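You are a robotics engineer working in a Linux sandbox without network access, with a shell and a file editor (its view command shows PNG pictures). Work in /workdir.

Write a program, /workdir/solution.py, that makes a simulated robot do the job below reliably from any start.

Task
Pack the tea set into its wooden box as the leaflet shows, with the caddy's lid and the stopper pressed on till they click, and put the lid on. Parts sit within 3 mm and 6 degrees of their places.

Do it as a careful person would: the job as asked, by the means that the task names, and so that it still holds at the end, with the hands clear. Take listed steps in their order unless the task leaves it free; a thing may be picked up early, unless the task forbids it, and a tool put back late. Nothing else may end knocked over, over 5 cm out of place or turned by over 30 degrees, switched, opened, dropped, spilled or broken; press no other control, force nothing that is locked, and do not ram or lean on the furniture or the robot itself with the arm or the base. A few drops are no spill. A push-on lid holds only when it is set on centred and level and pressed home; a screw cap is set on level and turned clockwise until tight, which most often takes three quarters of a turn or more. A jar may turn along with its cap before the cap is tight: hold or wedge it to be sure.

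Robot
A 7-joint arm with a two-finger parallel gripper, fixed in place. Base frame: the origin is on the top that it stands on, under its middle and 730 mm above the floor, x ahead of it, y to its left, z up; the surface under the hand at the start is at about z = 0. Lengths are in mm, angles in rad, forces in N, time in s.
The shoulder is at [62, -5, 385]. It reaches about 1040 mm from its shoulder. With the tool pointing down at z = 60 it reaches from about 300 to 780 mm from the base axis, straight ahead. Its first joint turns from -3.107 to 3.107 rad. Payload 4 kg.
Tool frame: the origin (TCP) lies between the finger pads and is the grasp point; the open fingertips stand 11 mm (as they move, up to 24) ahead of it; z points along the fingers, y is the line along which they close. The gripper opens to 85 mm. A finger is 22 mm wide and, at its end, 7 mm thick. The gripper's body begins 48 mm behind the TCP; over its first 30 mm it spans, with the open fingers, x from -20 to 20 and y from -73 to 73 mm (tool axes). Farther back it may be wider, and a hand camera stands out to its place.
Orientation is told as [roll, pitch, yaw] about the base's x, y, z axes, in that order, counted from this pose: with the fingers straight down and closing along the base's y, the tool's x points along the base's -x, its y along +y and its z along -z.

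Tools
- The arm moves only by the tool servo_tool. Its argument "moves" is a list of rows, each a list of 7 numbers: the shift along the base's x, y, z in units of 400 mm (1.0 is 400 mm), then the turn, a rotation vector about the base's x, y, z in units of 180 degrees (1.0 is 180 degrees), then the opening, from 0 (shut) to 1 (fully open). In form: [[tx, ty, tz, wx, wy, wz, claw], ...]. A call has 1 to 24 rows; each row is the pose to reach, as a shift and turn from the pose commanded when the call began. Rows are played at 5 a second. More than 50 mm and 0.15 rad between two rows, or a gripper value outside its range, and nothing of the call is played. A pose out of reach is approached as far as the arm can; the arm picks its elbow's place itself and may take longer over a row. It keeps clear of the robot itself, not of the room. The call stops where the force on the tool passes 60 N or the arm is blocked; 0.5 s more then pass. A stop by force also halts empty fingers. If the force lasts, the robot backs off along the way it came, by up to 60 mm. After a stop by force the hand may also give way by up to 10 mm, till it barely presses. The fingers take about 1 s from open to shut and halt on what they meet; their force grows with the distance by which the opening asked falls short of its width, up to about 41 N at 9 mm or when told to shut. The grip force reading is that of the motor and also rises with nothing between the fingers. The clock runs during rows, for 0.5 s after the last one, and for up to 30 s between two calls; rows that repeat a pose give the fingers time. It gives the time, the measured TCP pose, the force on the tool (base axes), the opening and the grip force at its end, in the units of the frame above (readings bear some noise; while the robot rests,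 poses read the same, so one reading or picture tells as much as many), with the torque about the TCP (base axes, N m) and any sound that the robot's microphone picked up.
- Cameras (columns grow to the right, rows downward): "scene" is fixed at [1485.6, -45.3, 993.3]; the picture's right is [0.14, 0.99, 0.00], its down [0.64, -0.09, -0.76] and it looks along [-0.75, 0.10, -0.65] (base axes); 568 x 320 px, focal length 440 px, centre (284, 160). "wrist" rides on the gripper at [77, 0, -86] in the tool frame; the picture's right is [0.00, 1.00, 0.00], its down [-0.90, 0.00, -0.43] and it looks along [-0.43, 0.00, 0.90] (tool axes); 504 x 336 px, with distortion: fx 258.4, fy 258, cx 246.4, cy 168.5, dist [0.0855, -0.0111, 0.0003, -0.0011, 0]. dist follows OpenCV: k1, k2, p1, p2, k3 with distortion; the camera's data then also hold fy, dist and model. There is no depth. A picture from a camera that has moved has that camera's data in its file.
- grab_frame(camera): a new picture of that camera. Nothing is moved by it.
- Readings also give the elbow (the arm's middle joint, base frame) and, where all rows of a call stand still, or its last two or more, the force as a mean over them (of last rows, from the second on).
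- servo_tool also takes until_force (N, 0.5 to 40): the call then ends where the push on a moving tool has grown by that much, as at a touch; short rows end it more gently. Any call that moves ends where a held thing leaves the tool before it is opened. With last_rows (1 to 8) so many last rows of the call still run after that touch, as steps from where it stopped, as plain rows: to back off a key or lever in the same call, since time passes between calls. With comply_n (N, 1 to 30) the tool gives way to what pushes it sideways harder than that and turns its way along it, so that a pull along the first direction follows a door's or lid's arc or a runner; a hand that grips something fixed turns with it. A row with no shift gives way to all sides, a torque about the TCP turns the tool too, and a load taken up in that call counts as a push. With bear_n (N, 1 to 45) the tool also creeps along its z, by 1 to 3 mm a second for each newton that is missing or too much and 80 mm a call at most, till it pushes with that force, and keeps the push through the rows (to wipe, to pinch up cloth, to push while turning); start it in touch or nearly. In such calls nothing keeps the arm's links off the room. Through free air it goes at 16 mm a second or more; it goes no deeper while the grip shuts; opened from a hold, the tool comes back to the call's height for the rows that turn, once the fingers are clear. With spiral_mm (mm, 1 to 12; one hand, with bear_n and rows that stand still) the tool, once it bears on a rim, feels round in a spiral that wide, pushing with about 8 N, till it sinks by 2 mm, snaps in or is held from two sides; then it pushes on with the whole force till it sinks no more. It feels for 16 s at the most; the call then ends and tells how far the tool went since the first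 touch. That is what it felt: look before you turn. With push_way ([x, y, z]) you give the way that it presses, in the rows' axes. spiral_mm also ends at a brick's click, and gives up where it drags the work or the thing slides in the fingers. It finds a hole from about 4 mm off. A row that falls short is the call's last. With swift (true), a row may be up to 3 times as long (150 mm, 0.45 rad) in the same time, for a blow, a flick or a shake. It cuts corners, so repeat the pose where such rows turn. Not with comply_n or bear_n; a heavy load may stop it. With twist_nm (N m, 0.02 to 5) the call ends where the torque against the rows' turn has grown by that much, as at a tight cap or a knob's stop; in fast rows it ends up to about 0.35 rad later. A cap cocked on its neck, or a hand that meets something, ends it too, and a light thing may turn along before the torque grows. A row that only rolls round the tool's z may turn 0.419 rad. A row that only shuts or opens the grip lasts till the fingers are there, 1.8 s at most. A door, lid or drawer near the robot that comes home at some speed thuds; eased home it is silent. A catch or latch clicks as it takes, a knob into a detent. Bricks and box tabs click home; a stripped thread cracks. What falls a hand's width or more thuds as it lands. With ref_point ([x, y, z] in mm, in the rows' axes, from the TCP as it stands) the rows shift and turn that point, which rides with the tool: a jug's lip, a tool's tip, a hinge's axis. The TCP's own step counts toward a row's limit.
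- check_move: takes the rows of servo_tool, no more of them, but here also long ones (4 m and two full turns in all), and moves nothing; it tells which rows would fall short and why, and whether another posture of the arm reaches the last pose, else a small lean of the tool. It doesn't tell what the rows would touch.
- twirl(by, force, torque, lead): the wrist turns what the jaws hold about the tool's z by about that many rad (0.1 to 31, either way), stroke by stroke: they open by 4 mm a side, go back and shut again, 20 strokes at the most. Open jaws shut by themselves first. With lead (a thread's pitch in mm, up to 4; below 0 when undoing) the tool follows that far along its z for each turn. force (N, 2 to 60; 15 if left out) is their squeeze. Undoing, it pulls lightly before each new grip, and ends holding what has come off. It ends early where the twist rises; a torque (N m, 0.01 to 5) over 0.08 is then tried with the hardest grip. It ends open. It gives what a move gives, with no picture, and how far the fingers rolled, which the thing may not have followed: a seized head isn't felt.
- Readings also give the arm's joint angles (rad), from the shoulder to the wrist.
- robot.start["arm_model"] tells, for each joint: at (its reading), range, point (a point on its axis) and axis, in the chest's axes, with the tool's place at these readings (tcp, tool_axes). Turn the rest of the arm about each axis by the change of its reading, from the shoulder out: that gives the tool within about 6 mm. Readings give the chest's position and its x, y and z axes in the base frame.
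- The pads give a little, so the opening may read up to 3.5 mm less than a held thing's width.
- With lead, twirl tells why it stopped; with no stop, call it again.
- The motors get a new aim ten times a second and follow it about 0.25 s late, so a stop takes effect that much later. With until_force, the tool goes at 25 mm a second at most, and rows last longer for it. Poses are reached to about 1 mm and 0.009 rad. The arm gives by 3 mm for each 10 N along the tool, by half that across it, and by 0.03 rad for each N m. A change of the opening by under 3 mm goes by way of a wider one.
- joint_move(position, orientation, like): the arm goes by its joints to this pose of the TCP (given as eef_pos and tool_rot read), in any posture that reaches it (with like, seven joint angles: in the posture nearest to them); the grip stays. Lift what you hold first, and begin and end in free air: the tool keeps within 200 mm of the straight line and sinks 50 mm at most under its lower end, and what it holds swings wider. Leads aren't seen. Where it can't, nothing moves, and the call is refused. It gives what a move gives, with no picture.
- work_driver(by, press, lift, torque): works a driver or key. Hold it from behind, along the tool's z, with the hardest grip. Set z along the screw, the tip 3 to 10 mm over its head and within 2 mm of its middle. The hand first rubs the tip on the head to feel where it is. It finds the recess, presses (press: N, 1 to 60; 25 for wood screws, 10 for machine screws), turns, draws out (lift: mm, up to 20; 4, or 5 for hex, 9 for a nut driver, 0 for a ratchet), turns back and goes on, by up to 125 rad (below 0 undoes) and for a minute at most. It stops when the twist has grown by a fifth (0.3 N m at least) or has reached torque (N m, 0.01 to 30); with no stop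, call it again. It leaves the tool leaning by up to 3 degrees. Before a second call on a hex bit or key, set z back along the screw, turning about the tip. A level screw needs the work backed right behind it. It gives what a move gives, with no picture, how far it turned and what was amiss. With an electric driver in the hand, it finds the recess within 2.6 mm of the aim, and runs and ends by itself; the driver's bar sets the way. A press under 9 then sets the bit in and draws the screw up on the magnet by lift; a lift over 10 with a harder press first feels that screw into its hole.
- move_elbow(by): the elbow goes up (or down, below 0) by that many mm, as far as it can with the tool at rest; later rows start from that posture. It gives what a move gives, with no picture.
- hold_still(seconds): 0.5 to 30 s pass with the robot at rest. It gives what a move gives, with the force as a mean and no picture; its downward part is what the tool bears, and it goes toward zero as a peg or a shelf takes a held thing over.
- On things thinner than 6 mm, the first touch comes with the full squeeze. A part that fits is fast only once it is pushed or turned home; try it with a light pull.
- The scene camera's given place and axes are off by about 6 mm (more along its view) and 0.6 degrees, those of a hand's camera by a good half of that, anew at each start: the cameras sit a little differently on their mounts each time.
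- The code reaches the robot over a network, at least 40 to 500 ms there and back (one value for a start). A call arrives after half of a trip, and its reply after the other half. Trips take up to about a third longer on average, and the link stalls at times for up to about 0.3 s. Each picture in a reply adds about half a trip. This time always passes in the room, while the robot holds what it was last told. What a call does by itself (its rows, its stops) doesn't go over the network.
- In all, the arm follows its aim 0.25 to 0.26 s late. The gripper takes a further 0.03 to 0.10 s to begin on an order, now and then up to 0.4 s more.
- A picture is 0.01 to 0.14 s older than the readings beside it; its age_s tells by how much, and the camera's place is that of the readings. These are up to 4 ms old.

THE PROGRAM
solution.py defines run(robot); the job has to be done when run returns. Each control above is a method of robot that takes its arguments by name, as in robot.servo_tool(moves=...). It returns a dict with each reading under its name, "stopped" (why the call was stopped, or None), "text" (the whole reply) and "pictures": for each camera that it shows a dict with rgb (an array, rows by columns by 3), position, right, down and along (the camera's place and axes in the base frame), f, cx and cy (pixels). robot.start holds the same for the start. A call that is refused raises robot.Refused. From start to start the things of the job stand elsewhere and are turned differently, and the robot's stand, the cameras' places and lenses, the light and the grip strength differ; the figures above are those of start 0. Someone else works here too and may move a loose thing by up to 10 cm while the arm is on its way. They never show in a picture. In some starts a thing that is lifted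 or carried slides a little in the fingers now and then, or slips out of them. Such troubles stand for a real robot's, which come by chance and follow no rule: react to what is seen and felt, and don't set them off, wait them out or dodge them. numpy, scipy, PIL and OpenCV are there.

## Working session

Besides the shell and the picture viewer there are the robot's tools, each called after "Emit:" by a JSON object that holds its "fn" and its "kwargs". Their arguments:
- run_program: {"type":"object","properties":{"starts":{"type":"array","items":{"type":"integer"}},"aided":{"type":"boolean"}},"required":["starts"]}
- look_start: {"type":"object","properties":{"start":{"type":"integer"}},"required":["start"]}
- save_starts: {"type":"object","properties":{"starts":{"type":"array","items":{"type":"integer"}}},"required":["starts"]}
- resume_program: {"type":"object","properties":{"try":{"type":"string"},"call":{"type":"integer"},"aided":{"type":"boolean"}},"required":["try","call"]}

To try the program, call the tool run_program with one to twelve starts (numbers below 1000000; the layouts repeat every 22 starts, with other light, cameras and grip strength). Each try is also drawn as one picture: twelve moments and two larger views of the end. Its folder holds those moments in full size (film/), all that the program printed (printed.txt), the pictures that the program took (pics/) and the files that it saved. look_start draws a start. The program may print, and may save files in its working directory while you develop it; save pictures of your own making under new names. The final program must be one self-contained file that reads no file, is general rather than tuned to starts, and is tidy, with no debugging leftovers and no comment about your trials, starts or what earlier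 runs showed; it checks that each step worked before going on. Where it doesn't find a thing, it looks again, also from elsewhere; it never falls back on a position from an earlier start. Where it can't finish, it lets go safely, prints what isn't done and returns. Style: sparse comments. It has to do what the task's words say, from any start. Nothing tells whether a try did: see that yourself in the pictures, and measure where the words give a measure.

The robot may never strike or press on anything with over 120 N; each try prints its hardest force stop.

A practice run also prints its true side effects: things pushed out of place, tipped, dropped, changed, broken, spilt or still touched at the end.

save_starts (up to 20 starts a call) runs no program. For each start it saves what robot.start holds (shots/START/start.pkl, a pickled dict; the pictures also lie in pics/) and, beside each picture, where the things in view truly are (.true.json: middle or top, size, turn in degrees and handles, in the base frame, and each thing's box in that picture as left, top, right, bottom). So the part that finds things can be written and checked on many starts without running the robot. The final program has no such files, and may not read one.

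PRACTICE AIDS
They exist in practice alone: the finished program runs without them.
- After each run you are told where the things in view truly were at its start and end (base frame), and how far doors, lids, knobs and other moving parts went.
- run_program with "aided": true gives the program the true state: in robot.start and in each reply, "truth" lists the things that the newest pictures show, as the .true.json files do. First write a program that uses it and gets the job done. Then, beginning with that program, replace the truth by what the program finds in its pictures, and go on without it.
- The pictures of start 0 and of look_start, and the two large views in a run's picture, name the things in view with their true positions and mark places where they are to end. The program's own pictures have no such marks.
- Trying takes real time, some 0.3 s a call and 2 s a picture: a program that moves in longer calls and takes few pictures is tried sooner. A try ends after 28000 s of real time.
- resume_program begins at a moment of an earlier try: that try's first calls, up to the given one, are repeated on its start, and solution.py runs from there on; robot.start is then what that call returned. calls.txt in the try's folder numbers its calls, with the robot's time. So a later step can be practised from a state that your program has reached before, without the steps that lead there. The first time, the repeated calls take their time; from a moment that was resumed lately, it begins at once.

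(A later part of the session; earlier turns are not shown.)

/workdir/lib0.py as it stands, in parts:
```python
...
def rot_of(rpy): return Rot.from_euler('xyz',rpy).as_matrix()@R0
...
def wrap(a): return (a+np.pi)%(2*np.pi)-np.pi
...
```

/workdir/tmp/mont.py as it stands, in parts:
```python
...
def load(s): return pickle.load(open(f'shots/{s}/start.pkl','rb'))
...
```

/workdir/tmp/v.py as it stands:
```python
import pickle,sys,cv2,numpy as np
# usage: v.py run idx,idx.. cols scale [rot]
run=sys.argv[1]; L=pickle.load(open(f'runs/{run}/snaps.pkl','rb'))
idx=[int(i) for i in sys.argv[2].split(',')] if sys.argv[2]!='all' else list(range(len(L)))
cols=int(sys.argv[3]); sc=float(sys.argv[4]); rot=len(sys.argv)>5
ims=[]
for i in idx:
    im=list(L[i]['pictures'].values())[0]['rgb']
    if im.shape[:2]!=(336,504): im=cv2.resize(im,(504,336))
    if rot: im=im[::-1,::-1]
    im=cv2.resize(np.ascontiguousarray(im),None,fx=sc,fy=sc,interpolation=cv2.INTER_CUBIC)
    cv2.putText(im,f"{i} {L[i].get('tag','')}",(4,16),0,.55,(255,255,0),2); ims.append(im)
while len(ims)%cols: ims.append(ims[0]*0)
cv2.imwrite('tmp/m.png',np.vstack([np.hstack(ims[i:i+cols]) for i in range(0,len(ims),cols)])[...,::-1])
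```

View /workdir/tmp/a.png

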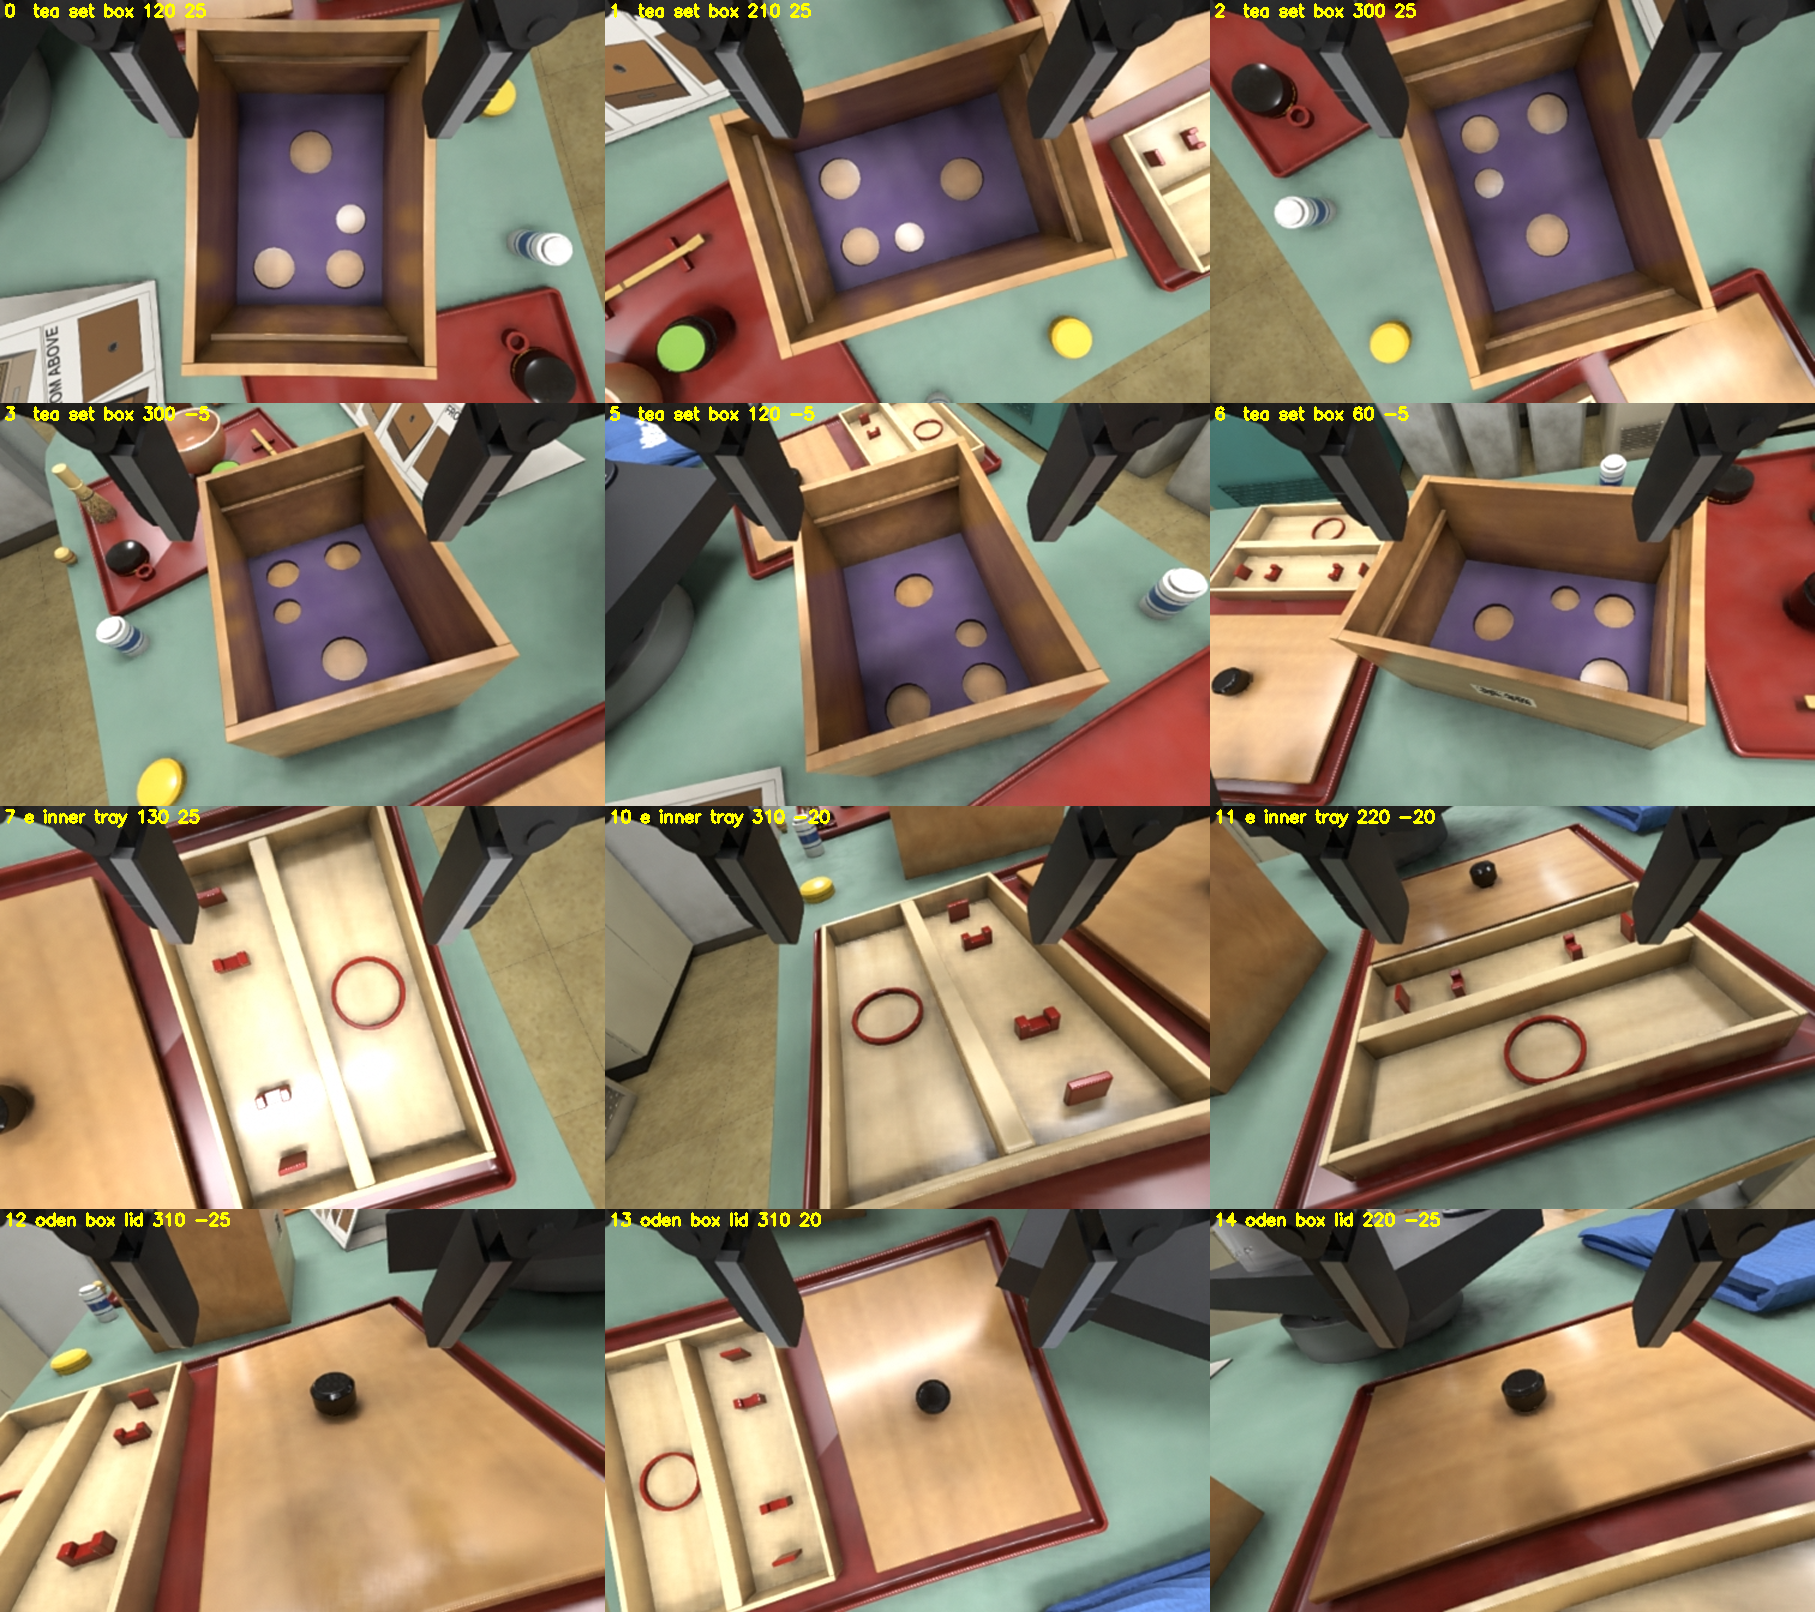

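View /workdir/tmp/m.png

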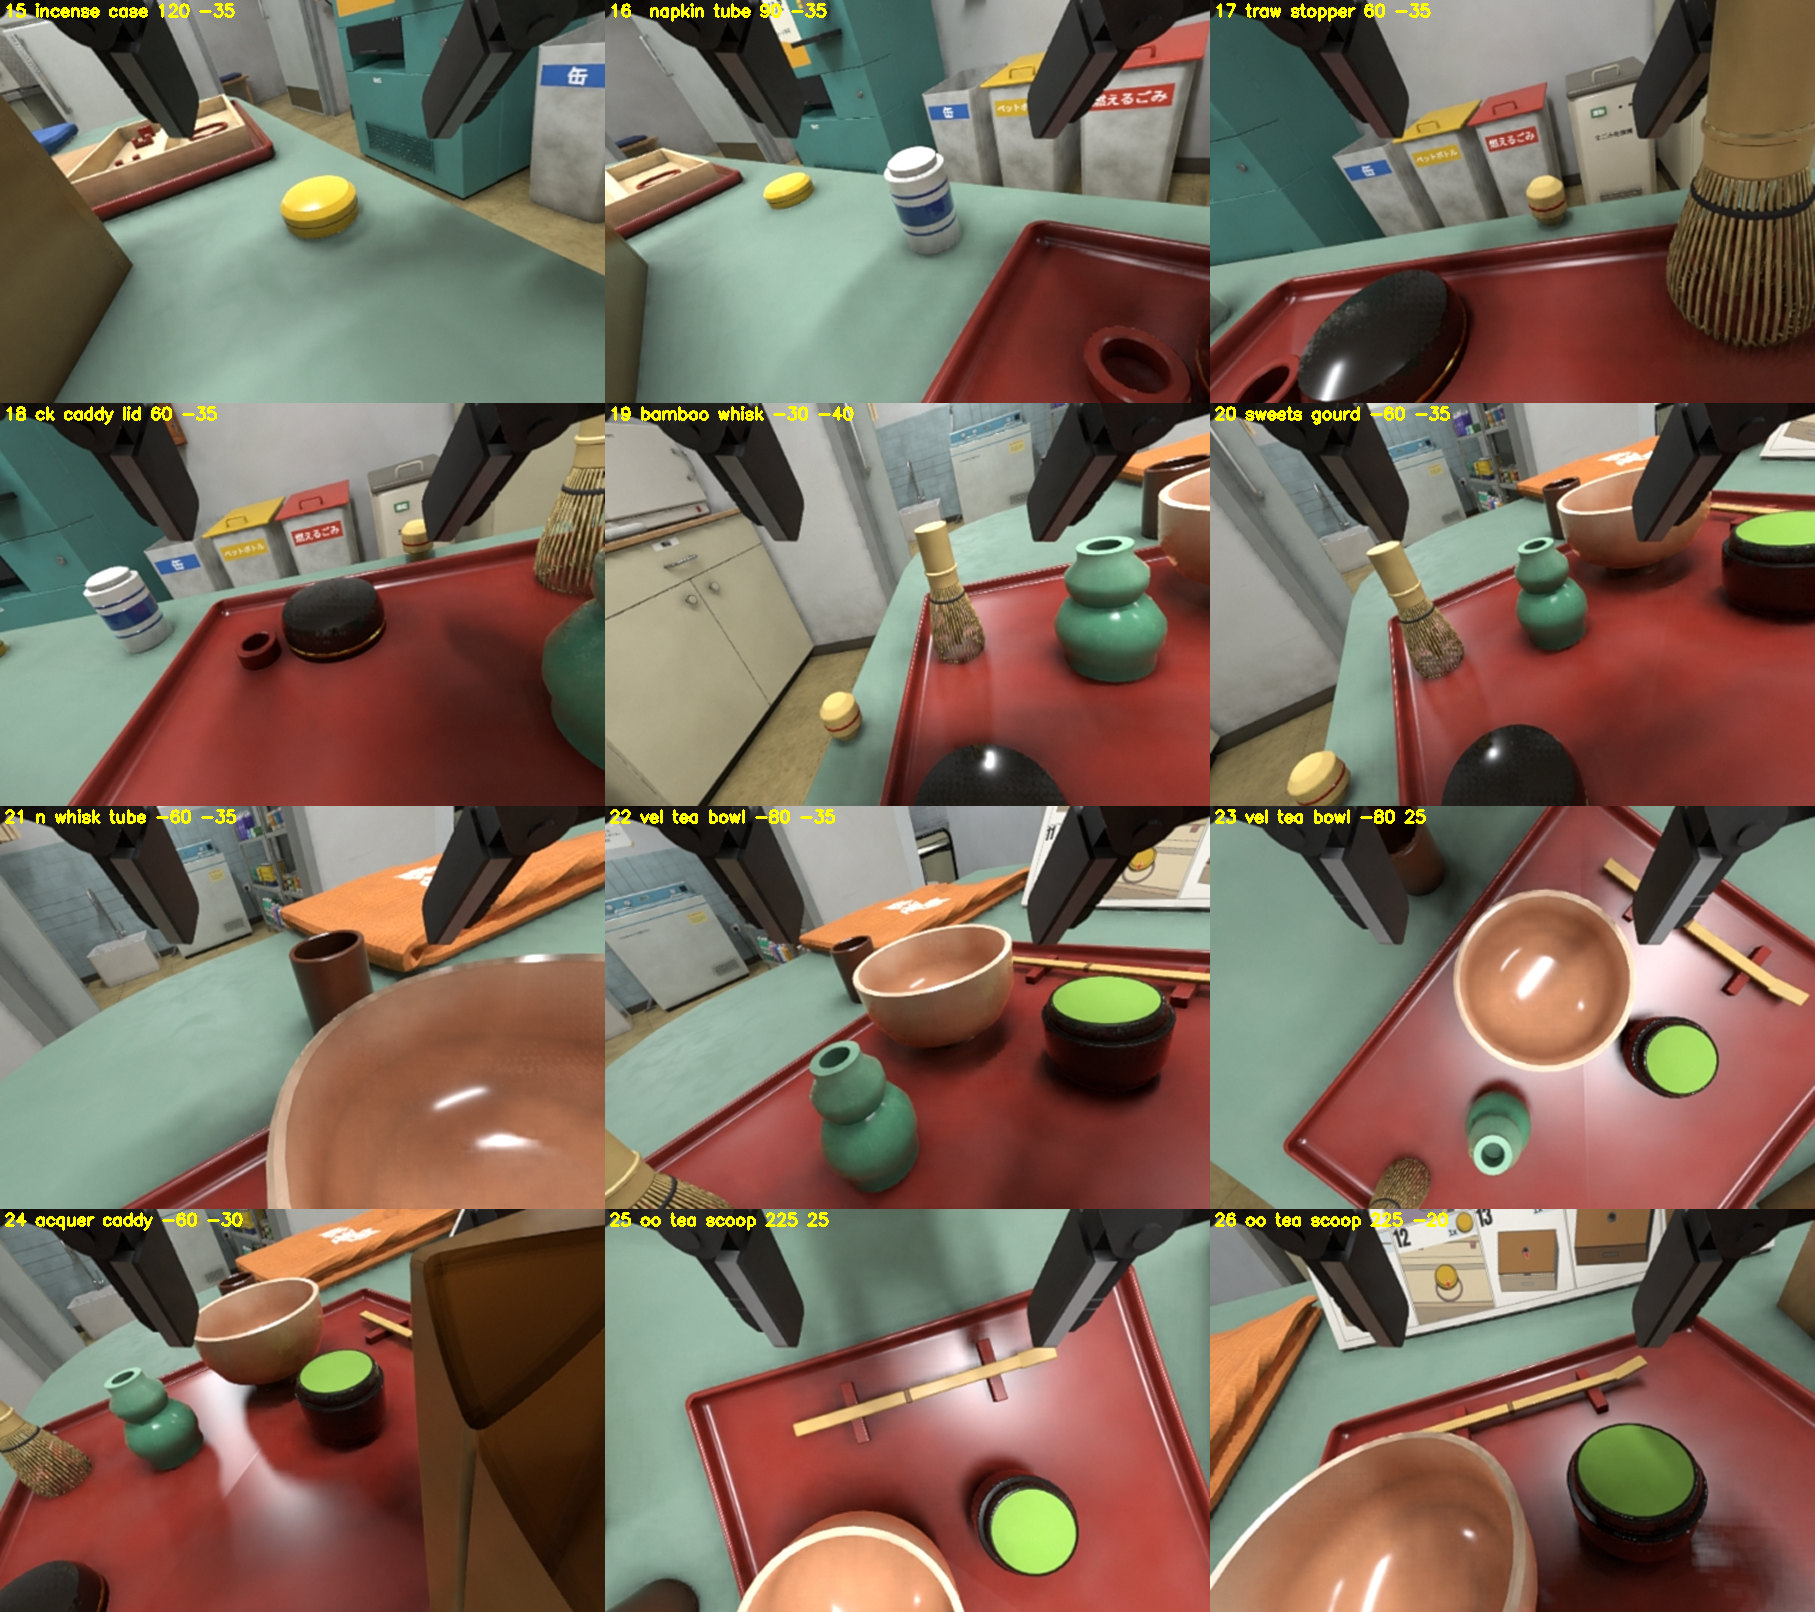

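```bash
cd /workdir
cat > tmp/c.py <<'E'
import pickle,numpy as np,cv2,sys
sys.path.insert(0,'.')
from lib0 import *
np.set_printoptions(precision=4,suppress=True,linewidth=150)
ims=[]
for s in list(range(12)):
    d=pickle.load(open(f'shots/{s}/start.pkl','rb')); p=d['pictures']['wrist']; R=rot_of(d['tool_rot'])
    C=np.array([p['right'],p['down'],p['along']]).T
    print(s,R.T@(p['position']-d['eef_pos']),Rot.from_matrix(R.T@C).as_euler('xyz',degrees=True),p['cx'],p['cy'],p['dist'],d['gripper_width'])
    im=p['rgb']; ims.append(np.hstack([im[205:275,115:175],im[205:275,335:395]]))
M=np.vstack([np.hstack(ims[i:i+4]) for i in range(0,12,4)])
cv2.imwrite('tmp/m.png',cv2.resize(M,None,fx=3,fy=3,interpolation=cv2.INTER_CUBIC)[...,::-1])
L=pickle.load(open('runs/006_start0/snaps.pkl','rb'))
print(L[0]['taken'], L[0]['text'])
E
python3 tmp/c.py; pip list 2>/dev/null; which gcc g++ cc
```

```text
0 [ 77.3  -0.3 -86.4] [-25.4812   0.1386  89.9352] 246.4 168.5 [ 0.0855 -0.0111  0.0003 -0.0011  0.    ] 85.1
1 [ 76.7  -0.5 -86.4] [-25.4402  -0.0331  90.0524] 246.4 168.5 [ 0.0855 -0.0111  0.0003 -0.0011  0.    ] 85.3
2 [ 76.3273   0.153  -86.3528] [-25.4537   0.0089  90.0348] 246.4 168.5 [ 0.0855 -0.0111  0.0003 -0.0011  0.    ] 85.3
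3 [ 77.4  -0.3 -86.7] [-25.4811  -0.044   89.9536] 246.4 168.5 [ 0.0855 -0.0111  0.0003 -0.0011  0.    ] 85.2
4 [ 77.   -0.3 -86.5] [-25.5683   0.027   90.0124] 246.4 168.5 [ 0.0855 -0.0111  0.0003 -0.0011  0.    ] 85.1
5 [ 76.4   0.  -86.5] [-25.6119  -0.0242  89.9877] 246.4 168.5 [ 0.0855 -0.0111  0.0003 -0.0011  0.    ] 85.3
6 [ 77.1   0.5 -86.6] [-25.4811   0.0985  90.0227] 246.4 168.5 [ 0.0855 -0.0111  0.0003 -0.0011  0.    ] 85.0
7 [ 76.2   0.2 -86.7] [-25.5299   0.1138  89.9835] 246.4 168.5 [ 0.0855 -0.0111  0.0003 -0.0011  0.    ] 85.4
8 [ 76.3276  -0.1    -86.2528] [-25.4281  -0.0604  89.9722] 246.4 168.5 [ 0.0855 -0.0111  0.0003 -0.0011  0.    ] 85.0
9 [ 77.4  -0.8 -86.5] [-25.4863  -0.0135  89.9782] 246.4 168.5 [ 0.0855 -0.0111  0.0003 -0.0011  0.    ] 85.3
10 [ 76.4  -0.1 -86.2] [-25.5427   0.0216  90.0165] 246.4 168.5 [ 0.0855 -0.0111  0.0003 -0.0011  0.    ] 85.2
11 [ 77.6   0.  -86.6] [-25.5247  -0.0366  90.0239] 246.4 168.5 [ 0.0855 -0.0111  0.0003 -0.0011  0.    ] 85.1
 takenwhich: no gcc in (/usr/local/sbin:/usr/local/bin:/usr/sbin:/usr/bin:/sbin:/bin)
which: no g++ in (/usr/local/sbin:/usr/local/bin:/usr/sbin:/usr/bin:/sbin:/bin)
which: no cc in (/usr/local/sbin:/usr/local/bin:/usr/sbin:/usr/bin:/sbin:/bin)
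```

View /workdir/tmp/m.png

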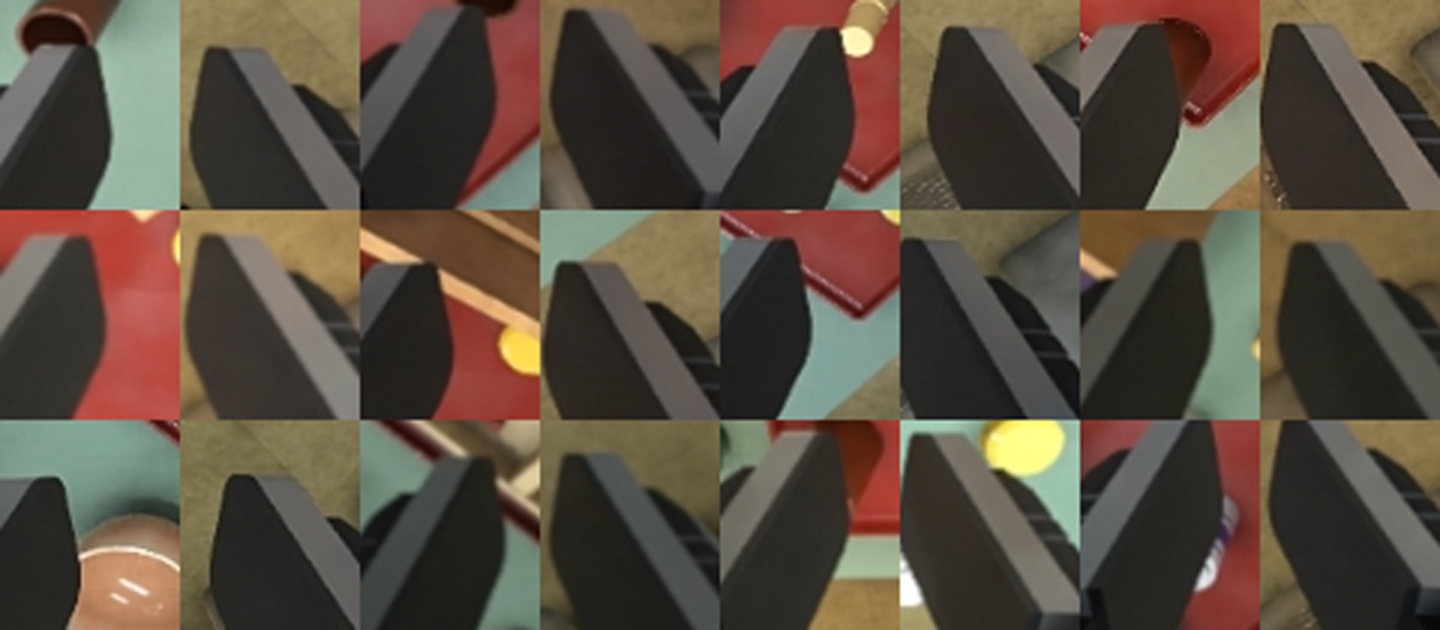

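```bash
cd /workdir; python3 -c "
import scipy,cv2,numpy,PIL;print(scipy.__version__,cv2.__version__,numpy.__version__)"; cat > tmp/geo.py <<'E'
import pickle,numpy as np,cv2
from scipy.spatial.transform import Rotation as Rot
from scipy.optimize import least_squares
np.set_printoptions(precision=3,suppress=True,linewidth=150)
class V:
    def __init__(s,p,d=np.zeros(6)):
        s.rgb=p['rgb']; s.p=p
        C=np.array([p['right'],p['down'],p['along']]).T; u,_,vt=np.linalg.svd(C); s.C0=u@vt; s.o0=np.array(p['position'],float)
        s.K=np.array([[p['f'],0,p['cx']],[0,p.get('fy',p['f']),p['cy']],[0,0,1.]]); s.dist=np.array(p.get('dist',np.zeros(5)),float); s.set(d)
    def set(s,d):
        s.C=s.C0@Rot.from_rotvec(d[3:6]).as_matrix(); s.o=s.o0+s.C0@d[:3]
    def proj(s,P):
        q=(np.asarray(P,float)-s.o)@s.C; x=q[...,0]/q[...,2]; y=q[...,1]/q[...,2]; k1,k2,p1,p2,_=s.dist
        r=x*x+y*y; g=1+k1*r+k2*r*r
        return np.stack([s.K[0,0]*(x*g+2*p1*x*y+p2*(r+2*x*x))+s.K[0,2],s.K[1,1]*(y*g+p1*(r+2*y*y)+2*p2*x*y)+s.K[1,2]],-1)
    def ray(s,uv):
        n=cv2.undistortPoints(np.array(uv,float).reshape(-1,1,2),s.K,s.dist).reshape(-1,2)
        d=np.c_[n,np.ones(len(n))]@s.C.T; return d/np.linalg.norm(d,axis=1)[:,None]
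    def plane(s,o,ex,ey,w,h,res):
        a,b=np.meshgrid(np.arange(-w/2,w/2,res),np.arange(h/2,-h/2,-res))
        uv=s.proj(np.array(o)+a[...,None]*np.array(ex)+b[...,None]*np.array(ey)).astype(np.float32)
        return cv2.remap(s.rgb,uv[...,0],uv[...,1],cv2.INTER_CUBIC)
def load(run,d=np.zeros(6)):
    return [V(r['pictures']['wrist'],d) for r in pickle.load(open(f'runs/{run}/snaps.pkl','rb')) if 'wrist' in r['pictures']]
def tri(o1,d1,o2,d2):
    b=(d1*d2).sum(-1); w=o1-o2; d=(d1*w).sum(-1); e=(d2*w).sum(-1); den=np.maximum(1-b*b,1e-9)
    t=(b*e-d)/den; u=(e-b*d)/den
    return o1+t[:,None]*d1,o2+u[:,None]*d2,t,u
E
cat > tmp/ba.py <<'E'
from geo import *
Vs=load('006_start0')+load('005_start0')
sift=cv2.SIFT_create(contrastThreshold=.02,enable_precise_upscale=True); F=[]
m=np.full((336,504),255,np.uint8); m[215:,:175]=0; m[215:,330:]=0
for v in Vs:
    k,d=sift.detectAndCompute(cv2.cvtColor(v.rgb,cv2.COLOR_RGB2GRAY),m); F.append((np.array([a.pt for a in k]),d))
bf=cv2.BFMatcher(); M=[]
for i in range(len(Vs)):
    for j in range(i):
        mm=[a for a,b in bf.knnMatch(F[i][1],F[j][1],k=2) if a.distance<.7*b.distance]
        if len(mm)<6: continue
        a=F[i][0][[x.queryIdx for x in mm]]; b=F[j][0][[x.trainIdx for x in mm]]
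        P,Q,t,u=tri(Vs[i].o,Vs[i].ray(a),Vs[j].o,Vs[j].ray(b))
        ok=(t>50)&(u>50)&(np.linalg.norm(P-Q,axis=1)/(t+u)*258<10)
        if ok.sum()>4: M.append((i,j,a[ok][:60],b[ok][:60]))
print(len(M),sum(len(m[2]) for m in M))
def res(x):
    for v in Vs:
        v.set(x[:6]); v.K[0,2]=246.4+x[6]; v.K[1,2]=168.5+x[7]; v.K[0,0]=258.4+x[8]; v.K[1,1]=258+x[8]
    r=[]
    for i,j,a,b in M:
        d1,d2=Vs[i].ray(a),Vs[j].ray(b); B=Vs[i].o-Vs[j].o; B/=np.linalg.norm(B)
        r.append(258*(np.cross(d1,d2)@B)/np.sqrt((np.cross(d1,B)**2).sum(1)+(np.cross(d2,B)**2).sum(1)))
    return np.concatenate(r)
for n in (6,9):
    s=least_squares(lambda x:res(np.r_[x,np.zeros(9-n)]),np.zeros(n),loss='cauchy',f_scale=.3,x_scale=[1,1,1,.005,.005,.005,1,1,1][:n])
    print(s.x[:3],np.degrees(s.x[3:6]),s.x[6:],np.median(abs(s.fun)),s.cost)
    if n==6: np.save('tmp/d0.npy',s.x)
E
python3 tmp/ba.py
```

```text
1.16.1 4.12.0 2.3.5
104 2743
[-0.136 -2.671  3.195] [ 0.067  0.278 -0.028] [] 0.17615237976115417 138.8346353123941
[-0.027 -2.749  3.219] [ 0.165  0.318 -0.022] [ 0.332 -0.555  0.259] 0.17052250892906626 138.10327015502415
```

```bash
cd /workdir; cat >> tmp/geo.py <<'E'
def grid(im,w,h,res,step=10,label=''):
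    im=im.copy(); ov=im.copy()
    for a in np.arange(-200,201,step):
        x=int(round((a+w/2)/res)); y=int(round((h/2-a)/res))
        c=(0,255,255) if a%50==0 else (255,255,255)
        cv2.line(ov,(x,0),(x,im.shape[0]),c,1); cv2.line(ov,(0,y),(im.shape[1],y),c,1)
    im=cv2.addWeighted(im,.75,ov,.25,0)
    cv2.putText(im,label,(4,16),0,.55,(255,255,0),2); return im
def axes(yaw):
    y=np.radians(yaw); return np.array([np.cos(y),np.sin(y),0]),np.array([-np.sin(y),np.cos(y),0])
def tile(ims,cols,f='tmp/m.png'):
    while len(ims)%cols: ims.append(ims[0]*0)
    cv2.imwrite(f,np.vstack([np.hstack(ims[i:i+cols]) for i in range(0,len(ims),cols)])[...,::-1])
E
cat > tmp/m1.py <<'E'
from geo import *
Vs=load('006_start0',np.load('tmp/d0.npy'))
ex,ey=axes(-60); w,h,r=260,190,1/3
ims=[grid(Vs[i].plane([388,100,z],ex,ey,w,h,r),w,h,r,label=f'box v{i} z{z}') for i,z in ((1,134),(1,12))]
ex,ey=axes(130)
ims+=[grid(Vs[i].plane([275,420,z],ex,ey,w,h,r),w,h,r,label=f'tray v{i} z{z}') for i,z in ((8,29),(8,10))]
tile(ims,2)
E
python3 tmp/m1.py
```

```text
(no output)
```

View /workdir/tmp/m.png

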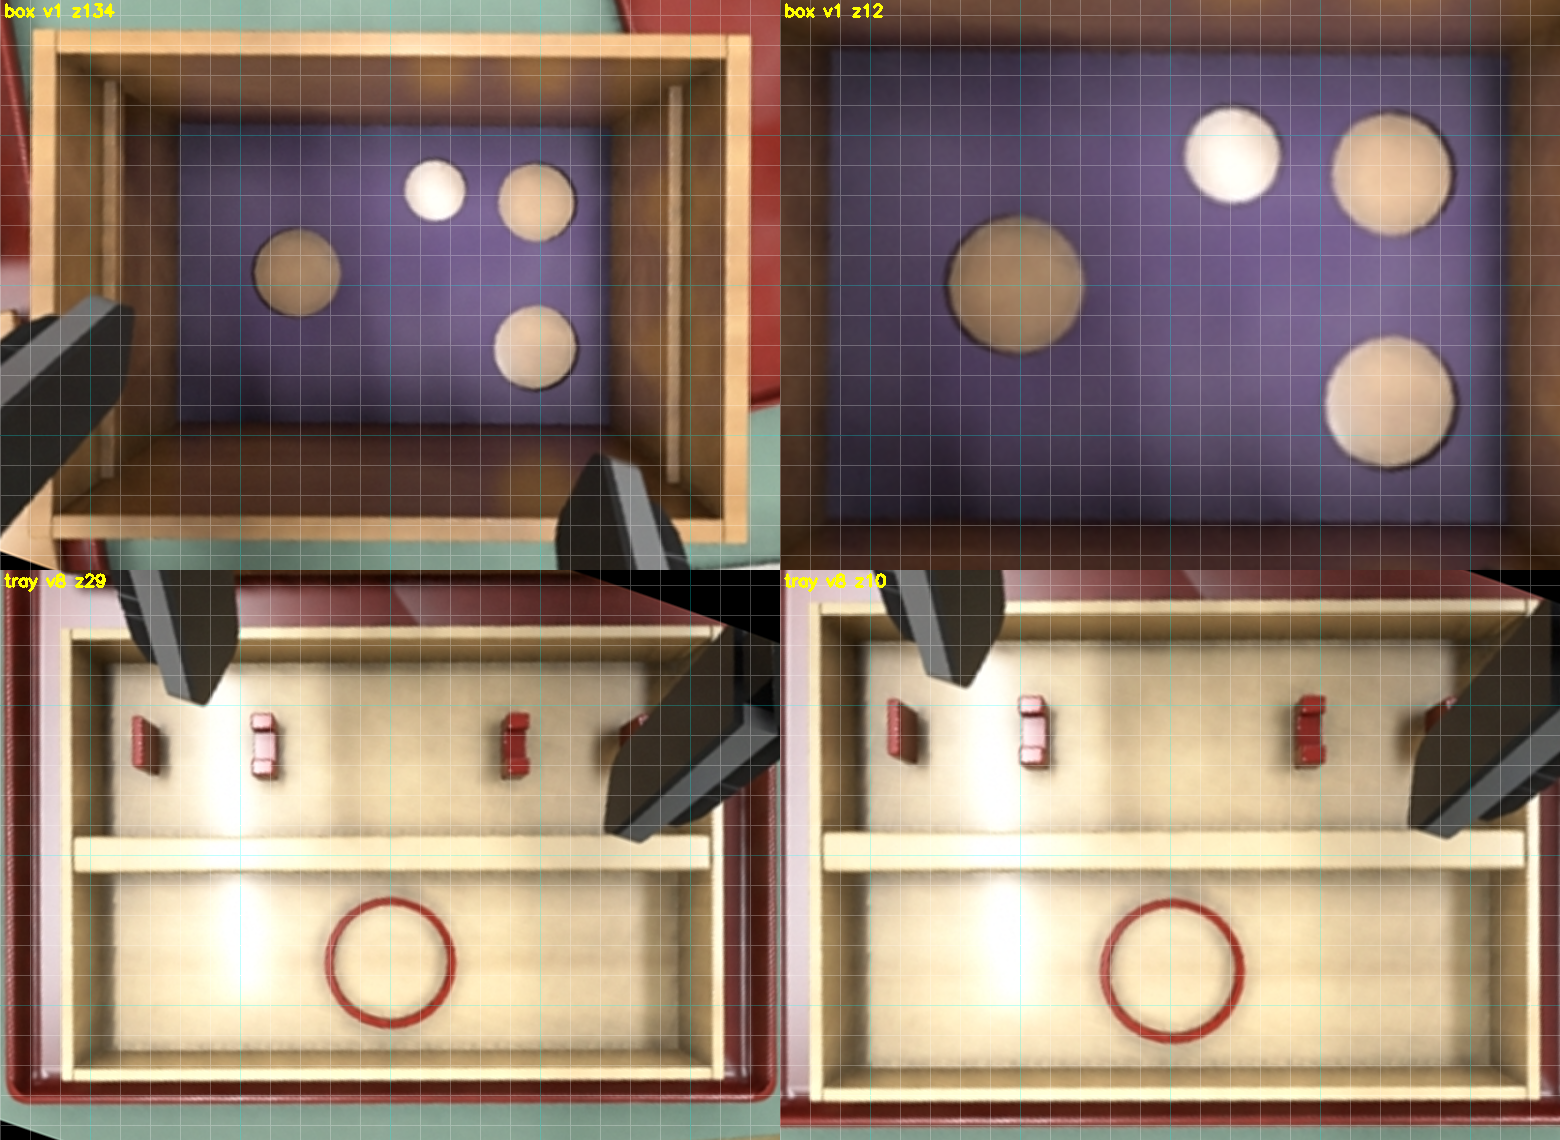

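```bash
cd /workdir; cat > tmp/m2.py <<'E'
from geo import *
Vs=load('006_start0',np.load('tmp/d0.npy'))
O=[('inc',501,291,0,15),('nap',607,173,0,16),('stop',772,76,0,17),('stop',772,76,0,19),('lid',682,62,4,18),('gourd',696,-45,4,19),('caddy',578,-80,4,22),('tube',734,-238,0,21),('whisk',767,-9,4,19),('whisk',767,-9,4,17),('bowl',656,-136,4,22),('bowl',656,-136,4,24)]
ims=[]
for n,x,y,z,i in O:
    v=Vs[i]; d=np.array([x,y,0])-v.o*[1,1,0]; D=np.linalg.norm(d); d/=D; ex=np.array([d[1],-d[0],0])
    w=120 if n=='bowl' else 100 if n=='whisk' else 80 if n in('gourd','tube','nap','caddy') else 60 if n!='stop' else 40
    zc=dict(inc=10,nap=30,stop=10,lid=10,gourd=30,caddy=20,tube=30,whisk=40,bowl=30)[n]
    ims.append(grid(v.plane([x,y,z+zc],ex,[0,0,1],w,w,w/400)[:400,:400],w,w,w/400,label=f'{n} zc{zc} w{w} el{np.degrees(np.arctan2(v.o[2]-z-zc,D)):.0f}'))
tile(ims,4)
E
python3 tmp/m2.py
```

```text
(no output)
```

View /workdir/tmp/m.png

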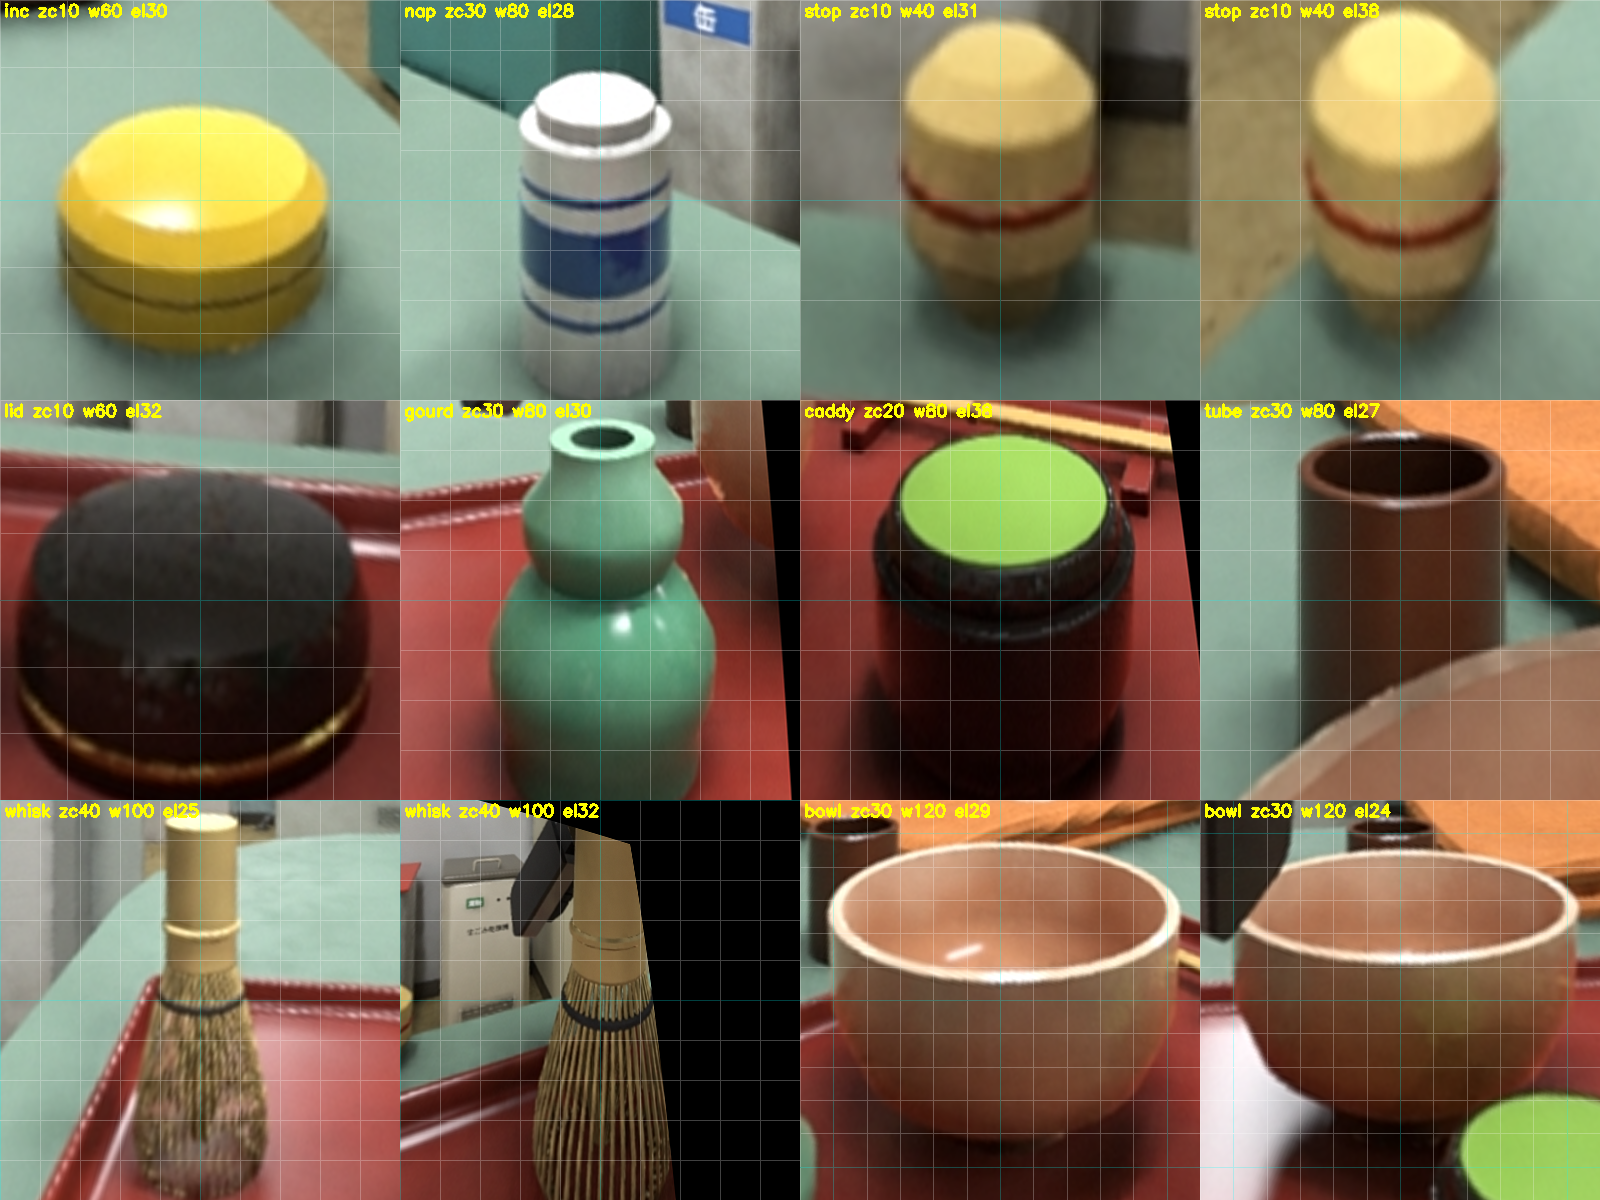

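```bash
cd /workdir
cat > tmp/m3.py <<'E'
from geo import *
Vs=load('006_start0',np.load('tmp/d0.npy'))
def pose(x,y,yaw,z=0): return Rot.from_rotvec([0,0,np.radians(yaw)]).as_matrix(),np.array([x,y,z],float)
def line(a,b,n=14,m=.06):
    a,b=np.array(a,float),np.array(b,float); t=np.linspace(m,1-m,n)[:,None]; return a+t*(b-a),np.tile((b-a)/np.linalg.norm(b-a),(n,1))
def circ(x,y,z,r,n=24):
    a=np.arange(n)*2*np.pi/n; return np.c_[x+r*np.cos(a),y+r*np.sin(a),z+0*a],np.c_[-np.sin(a),np.cos(a),0*a]
def rect(a,b,z): return [line((-a,-b,z),(a,-b,z)),line((a,-b,z),(a,b,z)),line((a,b,z),(-a,b,z)),line((-a,b,z),(-a,-b,z))]
def cat(L): return np.vstack([l[0] for l in L]),np.vstack([l[1] for l in L])
def search(v,P,T,R):
    if not hasattr(v,'f'): v.f=cv2.GaussianBlur(v.rgb.astype(np.float32),(0,0),.6)
    uv=v.proj(P); t=v.proj(P+T*.3)-uv; t/=np.linalg.norm(t,axis=1)[:,None]+1e-9; n=np.c_[t[:,1],-t[:,0]]
    s=np.arange(-R-1,R+1.01,.25); c=0
    for k in(-1,0,1):
        q=((uv+k*t)[:,None]+s[None,:,None]*n[:,None]).astype(np.float32); c=c+cv2.remap(v.f,q[...,0],q[...,1],cv2.INTER_CUBIC)/3
    g=np.linalg.norm(c[:,4:]-c[:,:-4],axis=2); s=s[2:-2]
    pk=(g[:,1:-1]>=g[:,:-2])&(g[:,1:-1]>g[:,2:]); k=np.argmax(g[:,1:-1]*pk*np.exp(-.5*(s[1:-1]/R)**2),1)+1; i=np.arange(len(P))
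    a,b,d=g[i,k-1],g[i,k],g[i,k+1]; off=s[k]+.125*(a-d)/np.minimum(a-2*b+d,-1e-6)
    ok=pk[i,k-1]&(b>5)&(uv[:,0]>4)&(uv[:,0]<500)&(uv[:,1]>4)&(uv[:,1]<332)&~((uv[:,1]>218)&((uv[:,0]<158)|(uv[:,0]>346)))&((P-v.o)@v.C[:,2]>20)
    return uv+off[:,None]*n,n,ok
def fit(model,par,views,free,Rs=(3,2,1.5,1.2)):
    par=dict(par)
    for R in Rs:
        def W(par,v):
            Rm,t=pose(par['x'],par['y'],par['yaw']); P,T,vis=model(par,(v.o-t)@Rm); return P@Rm.T+t,T@Rm.T,vis
        obs=[]
        for v in views:
            P,T,vis=W(par,v); q,n,ok=search(v,P,T,R); obs.append((q,n,ok&vis))
        def res(x):
            p=dict(par,**dict(zip(free,x)))
            return np.concatenate([((v.proj(W(p,v)[0])-q)*n).sum(1)[ok] for v,(q,n,ok) in zip(views,obs)])
        s=least_squares(res,[par[k] for k in free],loss='cauchy',f_scale=.3); par.update(zip(free,s.x))
    print({k:round(float(par[k]),2) for k in free},len(s.fun),np.median(abs(s.fun)).round(2)); return par
def thru(P,e,z): return P+(e-P)*((z-P[:,2])/(e[2]-P[:,2]))[:,None]
def box(p,e):
    L=rect(p['a'],p['b'],p['h'])+rect(p['ia'],p['ib'],p['h'])
    for s in(-1,1): L.append(line((s*p['la'],-70,p['lz']),(s*p['la'],70,p['lz'])))
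    L+=rect(p['ia'],p['ib'],p['fz'])
    P,T=cat(L); q=thru(P,e,p['h']); vis=(P[:,2]>p['h']-1)|((abs(q[:,0])<p['ia']-2)&(abs(q[:,1])<p['ib']-2))
    Ps,Ts,Vv=[P],[T],[vis]
    for k in 'BNGT':
        for z,sg in((p['fz'],1),(p['wz'],-1)):
            P,T=circ(p[k+'x'],p[k+'y'],z,p[k+'r'],32); q=thru(P,e,p['h']); n=np.c_[T[:,1],-T[:,0]]
            Ps.append(P);Ts.append(T);Vv.append((abs(q[:,0])<p['ia']-7)&(abs(q[:,1])<p['ib']-3)&(sg*((e-P)[:,:2]*n).sum(1)>0))
    return np.vstack(Ps),np.vstack(Ts),np.concatenate(Vv)
def tray(p,e):
    L=rect(p['a'],p['b'],p['h'])+rect(p['ia'],p['ib'],p['h'])+[line((-100,s*p['w'],p['bh']),(100,s*p['w'],p['bh'])) for s in(-1,1)]
    L+=[circ(0,p['ry'],p['rz'],p['r1']),circ(0,p['ry'],p['rz'],p['r2'])]
    P,T=cat(L); return P,T,np.ones(len(P),bool)
def lid(p,e):
    P,T=cat(rect(p['a'],p['b'],p['h'])); n=np.c_[T[:,1],-T[:,0]]; vis=((e-P)[:,:2]*n).sum(1)<0
    P2,T2=cat(rect(p['a'],p['b'],p['l'])); return np.vstack([P,P2]),np.vstack([T,T2]),np.r_[vis,~vis]
if __name__=='__main__':
    p=dict(x=388,y=100,yaw=-60.4,a=120,b=85,h=134,ia=112,ib=77,la=107,lz=104,fz=12,wz=8,Bx=-51,By=0,Br=23.5,Nx=21.5,Ny=43.5,Nr=16.5,Gx=74.5,Gy=37,Gr=21,Tx=74.5,Ty=-39,Tr=22.5)
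    fit(box,p,Vs[:7],list(p))
    p=dict(x=275,y=420,yaw=130,a=110.5,b=75.5,h=29,ia=107,ib=72,w=5.5,bh=29,ry=-38,rz=10,r1=24,r2=21.5)
    fit(tray,p,Vs[7:12],list(p))
    p=dict(x=131,y=298,yaw=130,a=120,b=85,h=17,l=9)
    fit(lid,p,Vs[11:15]+Vs[7:8],list(p),(5,3,2,1.5))
    ims=[]
    def pl(i,c,yaw,o,ex,ey,w,h,lab):
        R,t=pose(*c,yaw); ims.append(grid(Vs[i].plane(R@o+t,R@ex,R@ey,w,h,w/500)[:300,:500],w,h,w/500,label=lab))
    pl(3,(388,100),-60.4,[112,0,110],[0,-1,0],[0,0,1],100,60,'box end wall x=112 zc110')
    pl(3,(388,100),-60.4,[107,0,110],[0,-1,0],[0,0,1],100,60,'box x=107 zc110')
    pl(10,(275,420),130,[48,38,10],[0,-1,0],[0,0,1],50,30,'rest x=48 zc10 yc38')
    pl(10,(275,420),130,[86,38,10],[0,-1,0],[0,0,1],50,30,'stop x=86')
    pl(26,(539,-161),135,[40,-5,20],[-1,0,0],[0,0,1],100,60,'scoop y=-5 xc40 zc20')
    pl(25,(539,-161),135,[0,0,15],[1,0,0],[0,1,0],180,108,'scoop z15')
    pl(12,(131,298),130,[0,0,30],[0,1,0],[0,0,1],50,30,'knob zc30')
    pl(13,(131,298),130,[0,0,30],[1,0,0],[0,1,0],50,30,'knob top z30')
    pl(8,(275,420),130,[-60,38,16],[1,0,0],[0,1,0],70,42,'rest top z16 xc-60 yc38')
    tile(ims,3)
E
python3 tmp/m3.py
```

```text
{'x': 387.58, 'y': 100.11, 'yaw': -60.41, 'a': 119.8, 'b': 84.67, 'h': 133.85, 'ia': 112.06, 'ib': 76.98, 'la': 104.59, 'lz': 105.14, 'fz': 15.44, 'wz': 9.08, 'Bx': -51.07, 'By': 0.13, 'Br': 22.58, 'Nx': 20.73, 'Ny': 44.03, 'Nr': 15.68, 'Gx': 73.76, 'Gy': 38.02, 'Gr': 20.14, 'Tx': 73.73, 'Ty': -37.97, 'Tr': 21.67} 1886 0.18
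{'x': 274.18, 'y': 419.94, 'yaw': 130.23, 'a': 110.48, 'b': 75.57, 'h': 28.91, 'ia': 106.71, 'ib': 71.7, 'w': 5.5, 'bh': 28.6, 'ry': -39.2, 'rz': 9.23, 'r1': 24.14, 'r2': 20.82} 799 0.2
{'x': 130.53, 'y': 298.73, 'yaw': 130.17, 'a': 119.06, 'b': 84.04, 'h': 16.81, 'l': 10.23} 197 0.13
```

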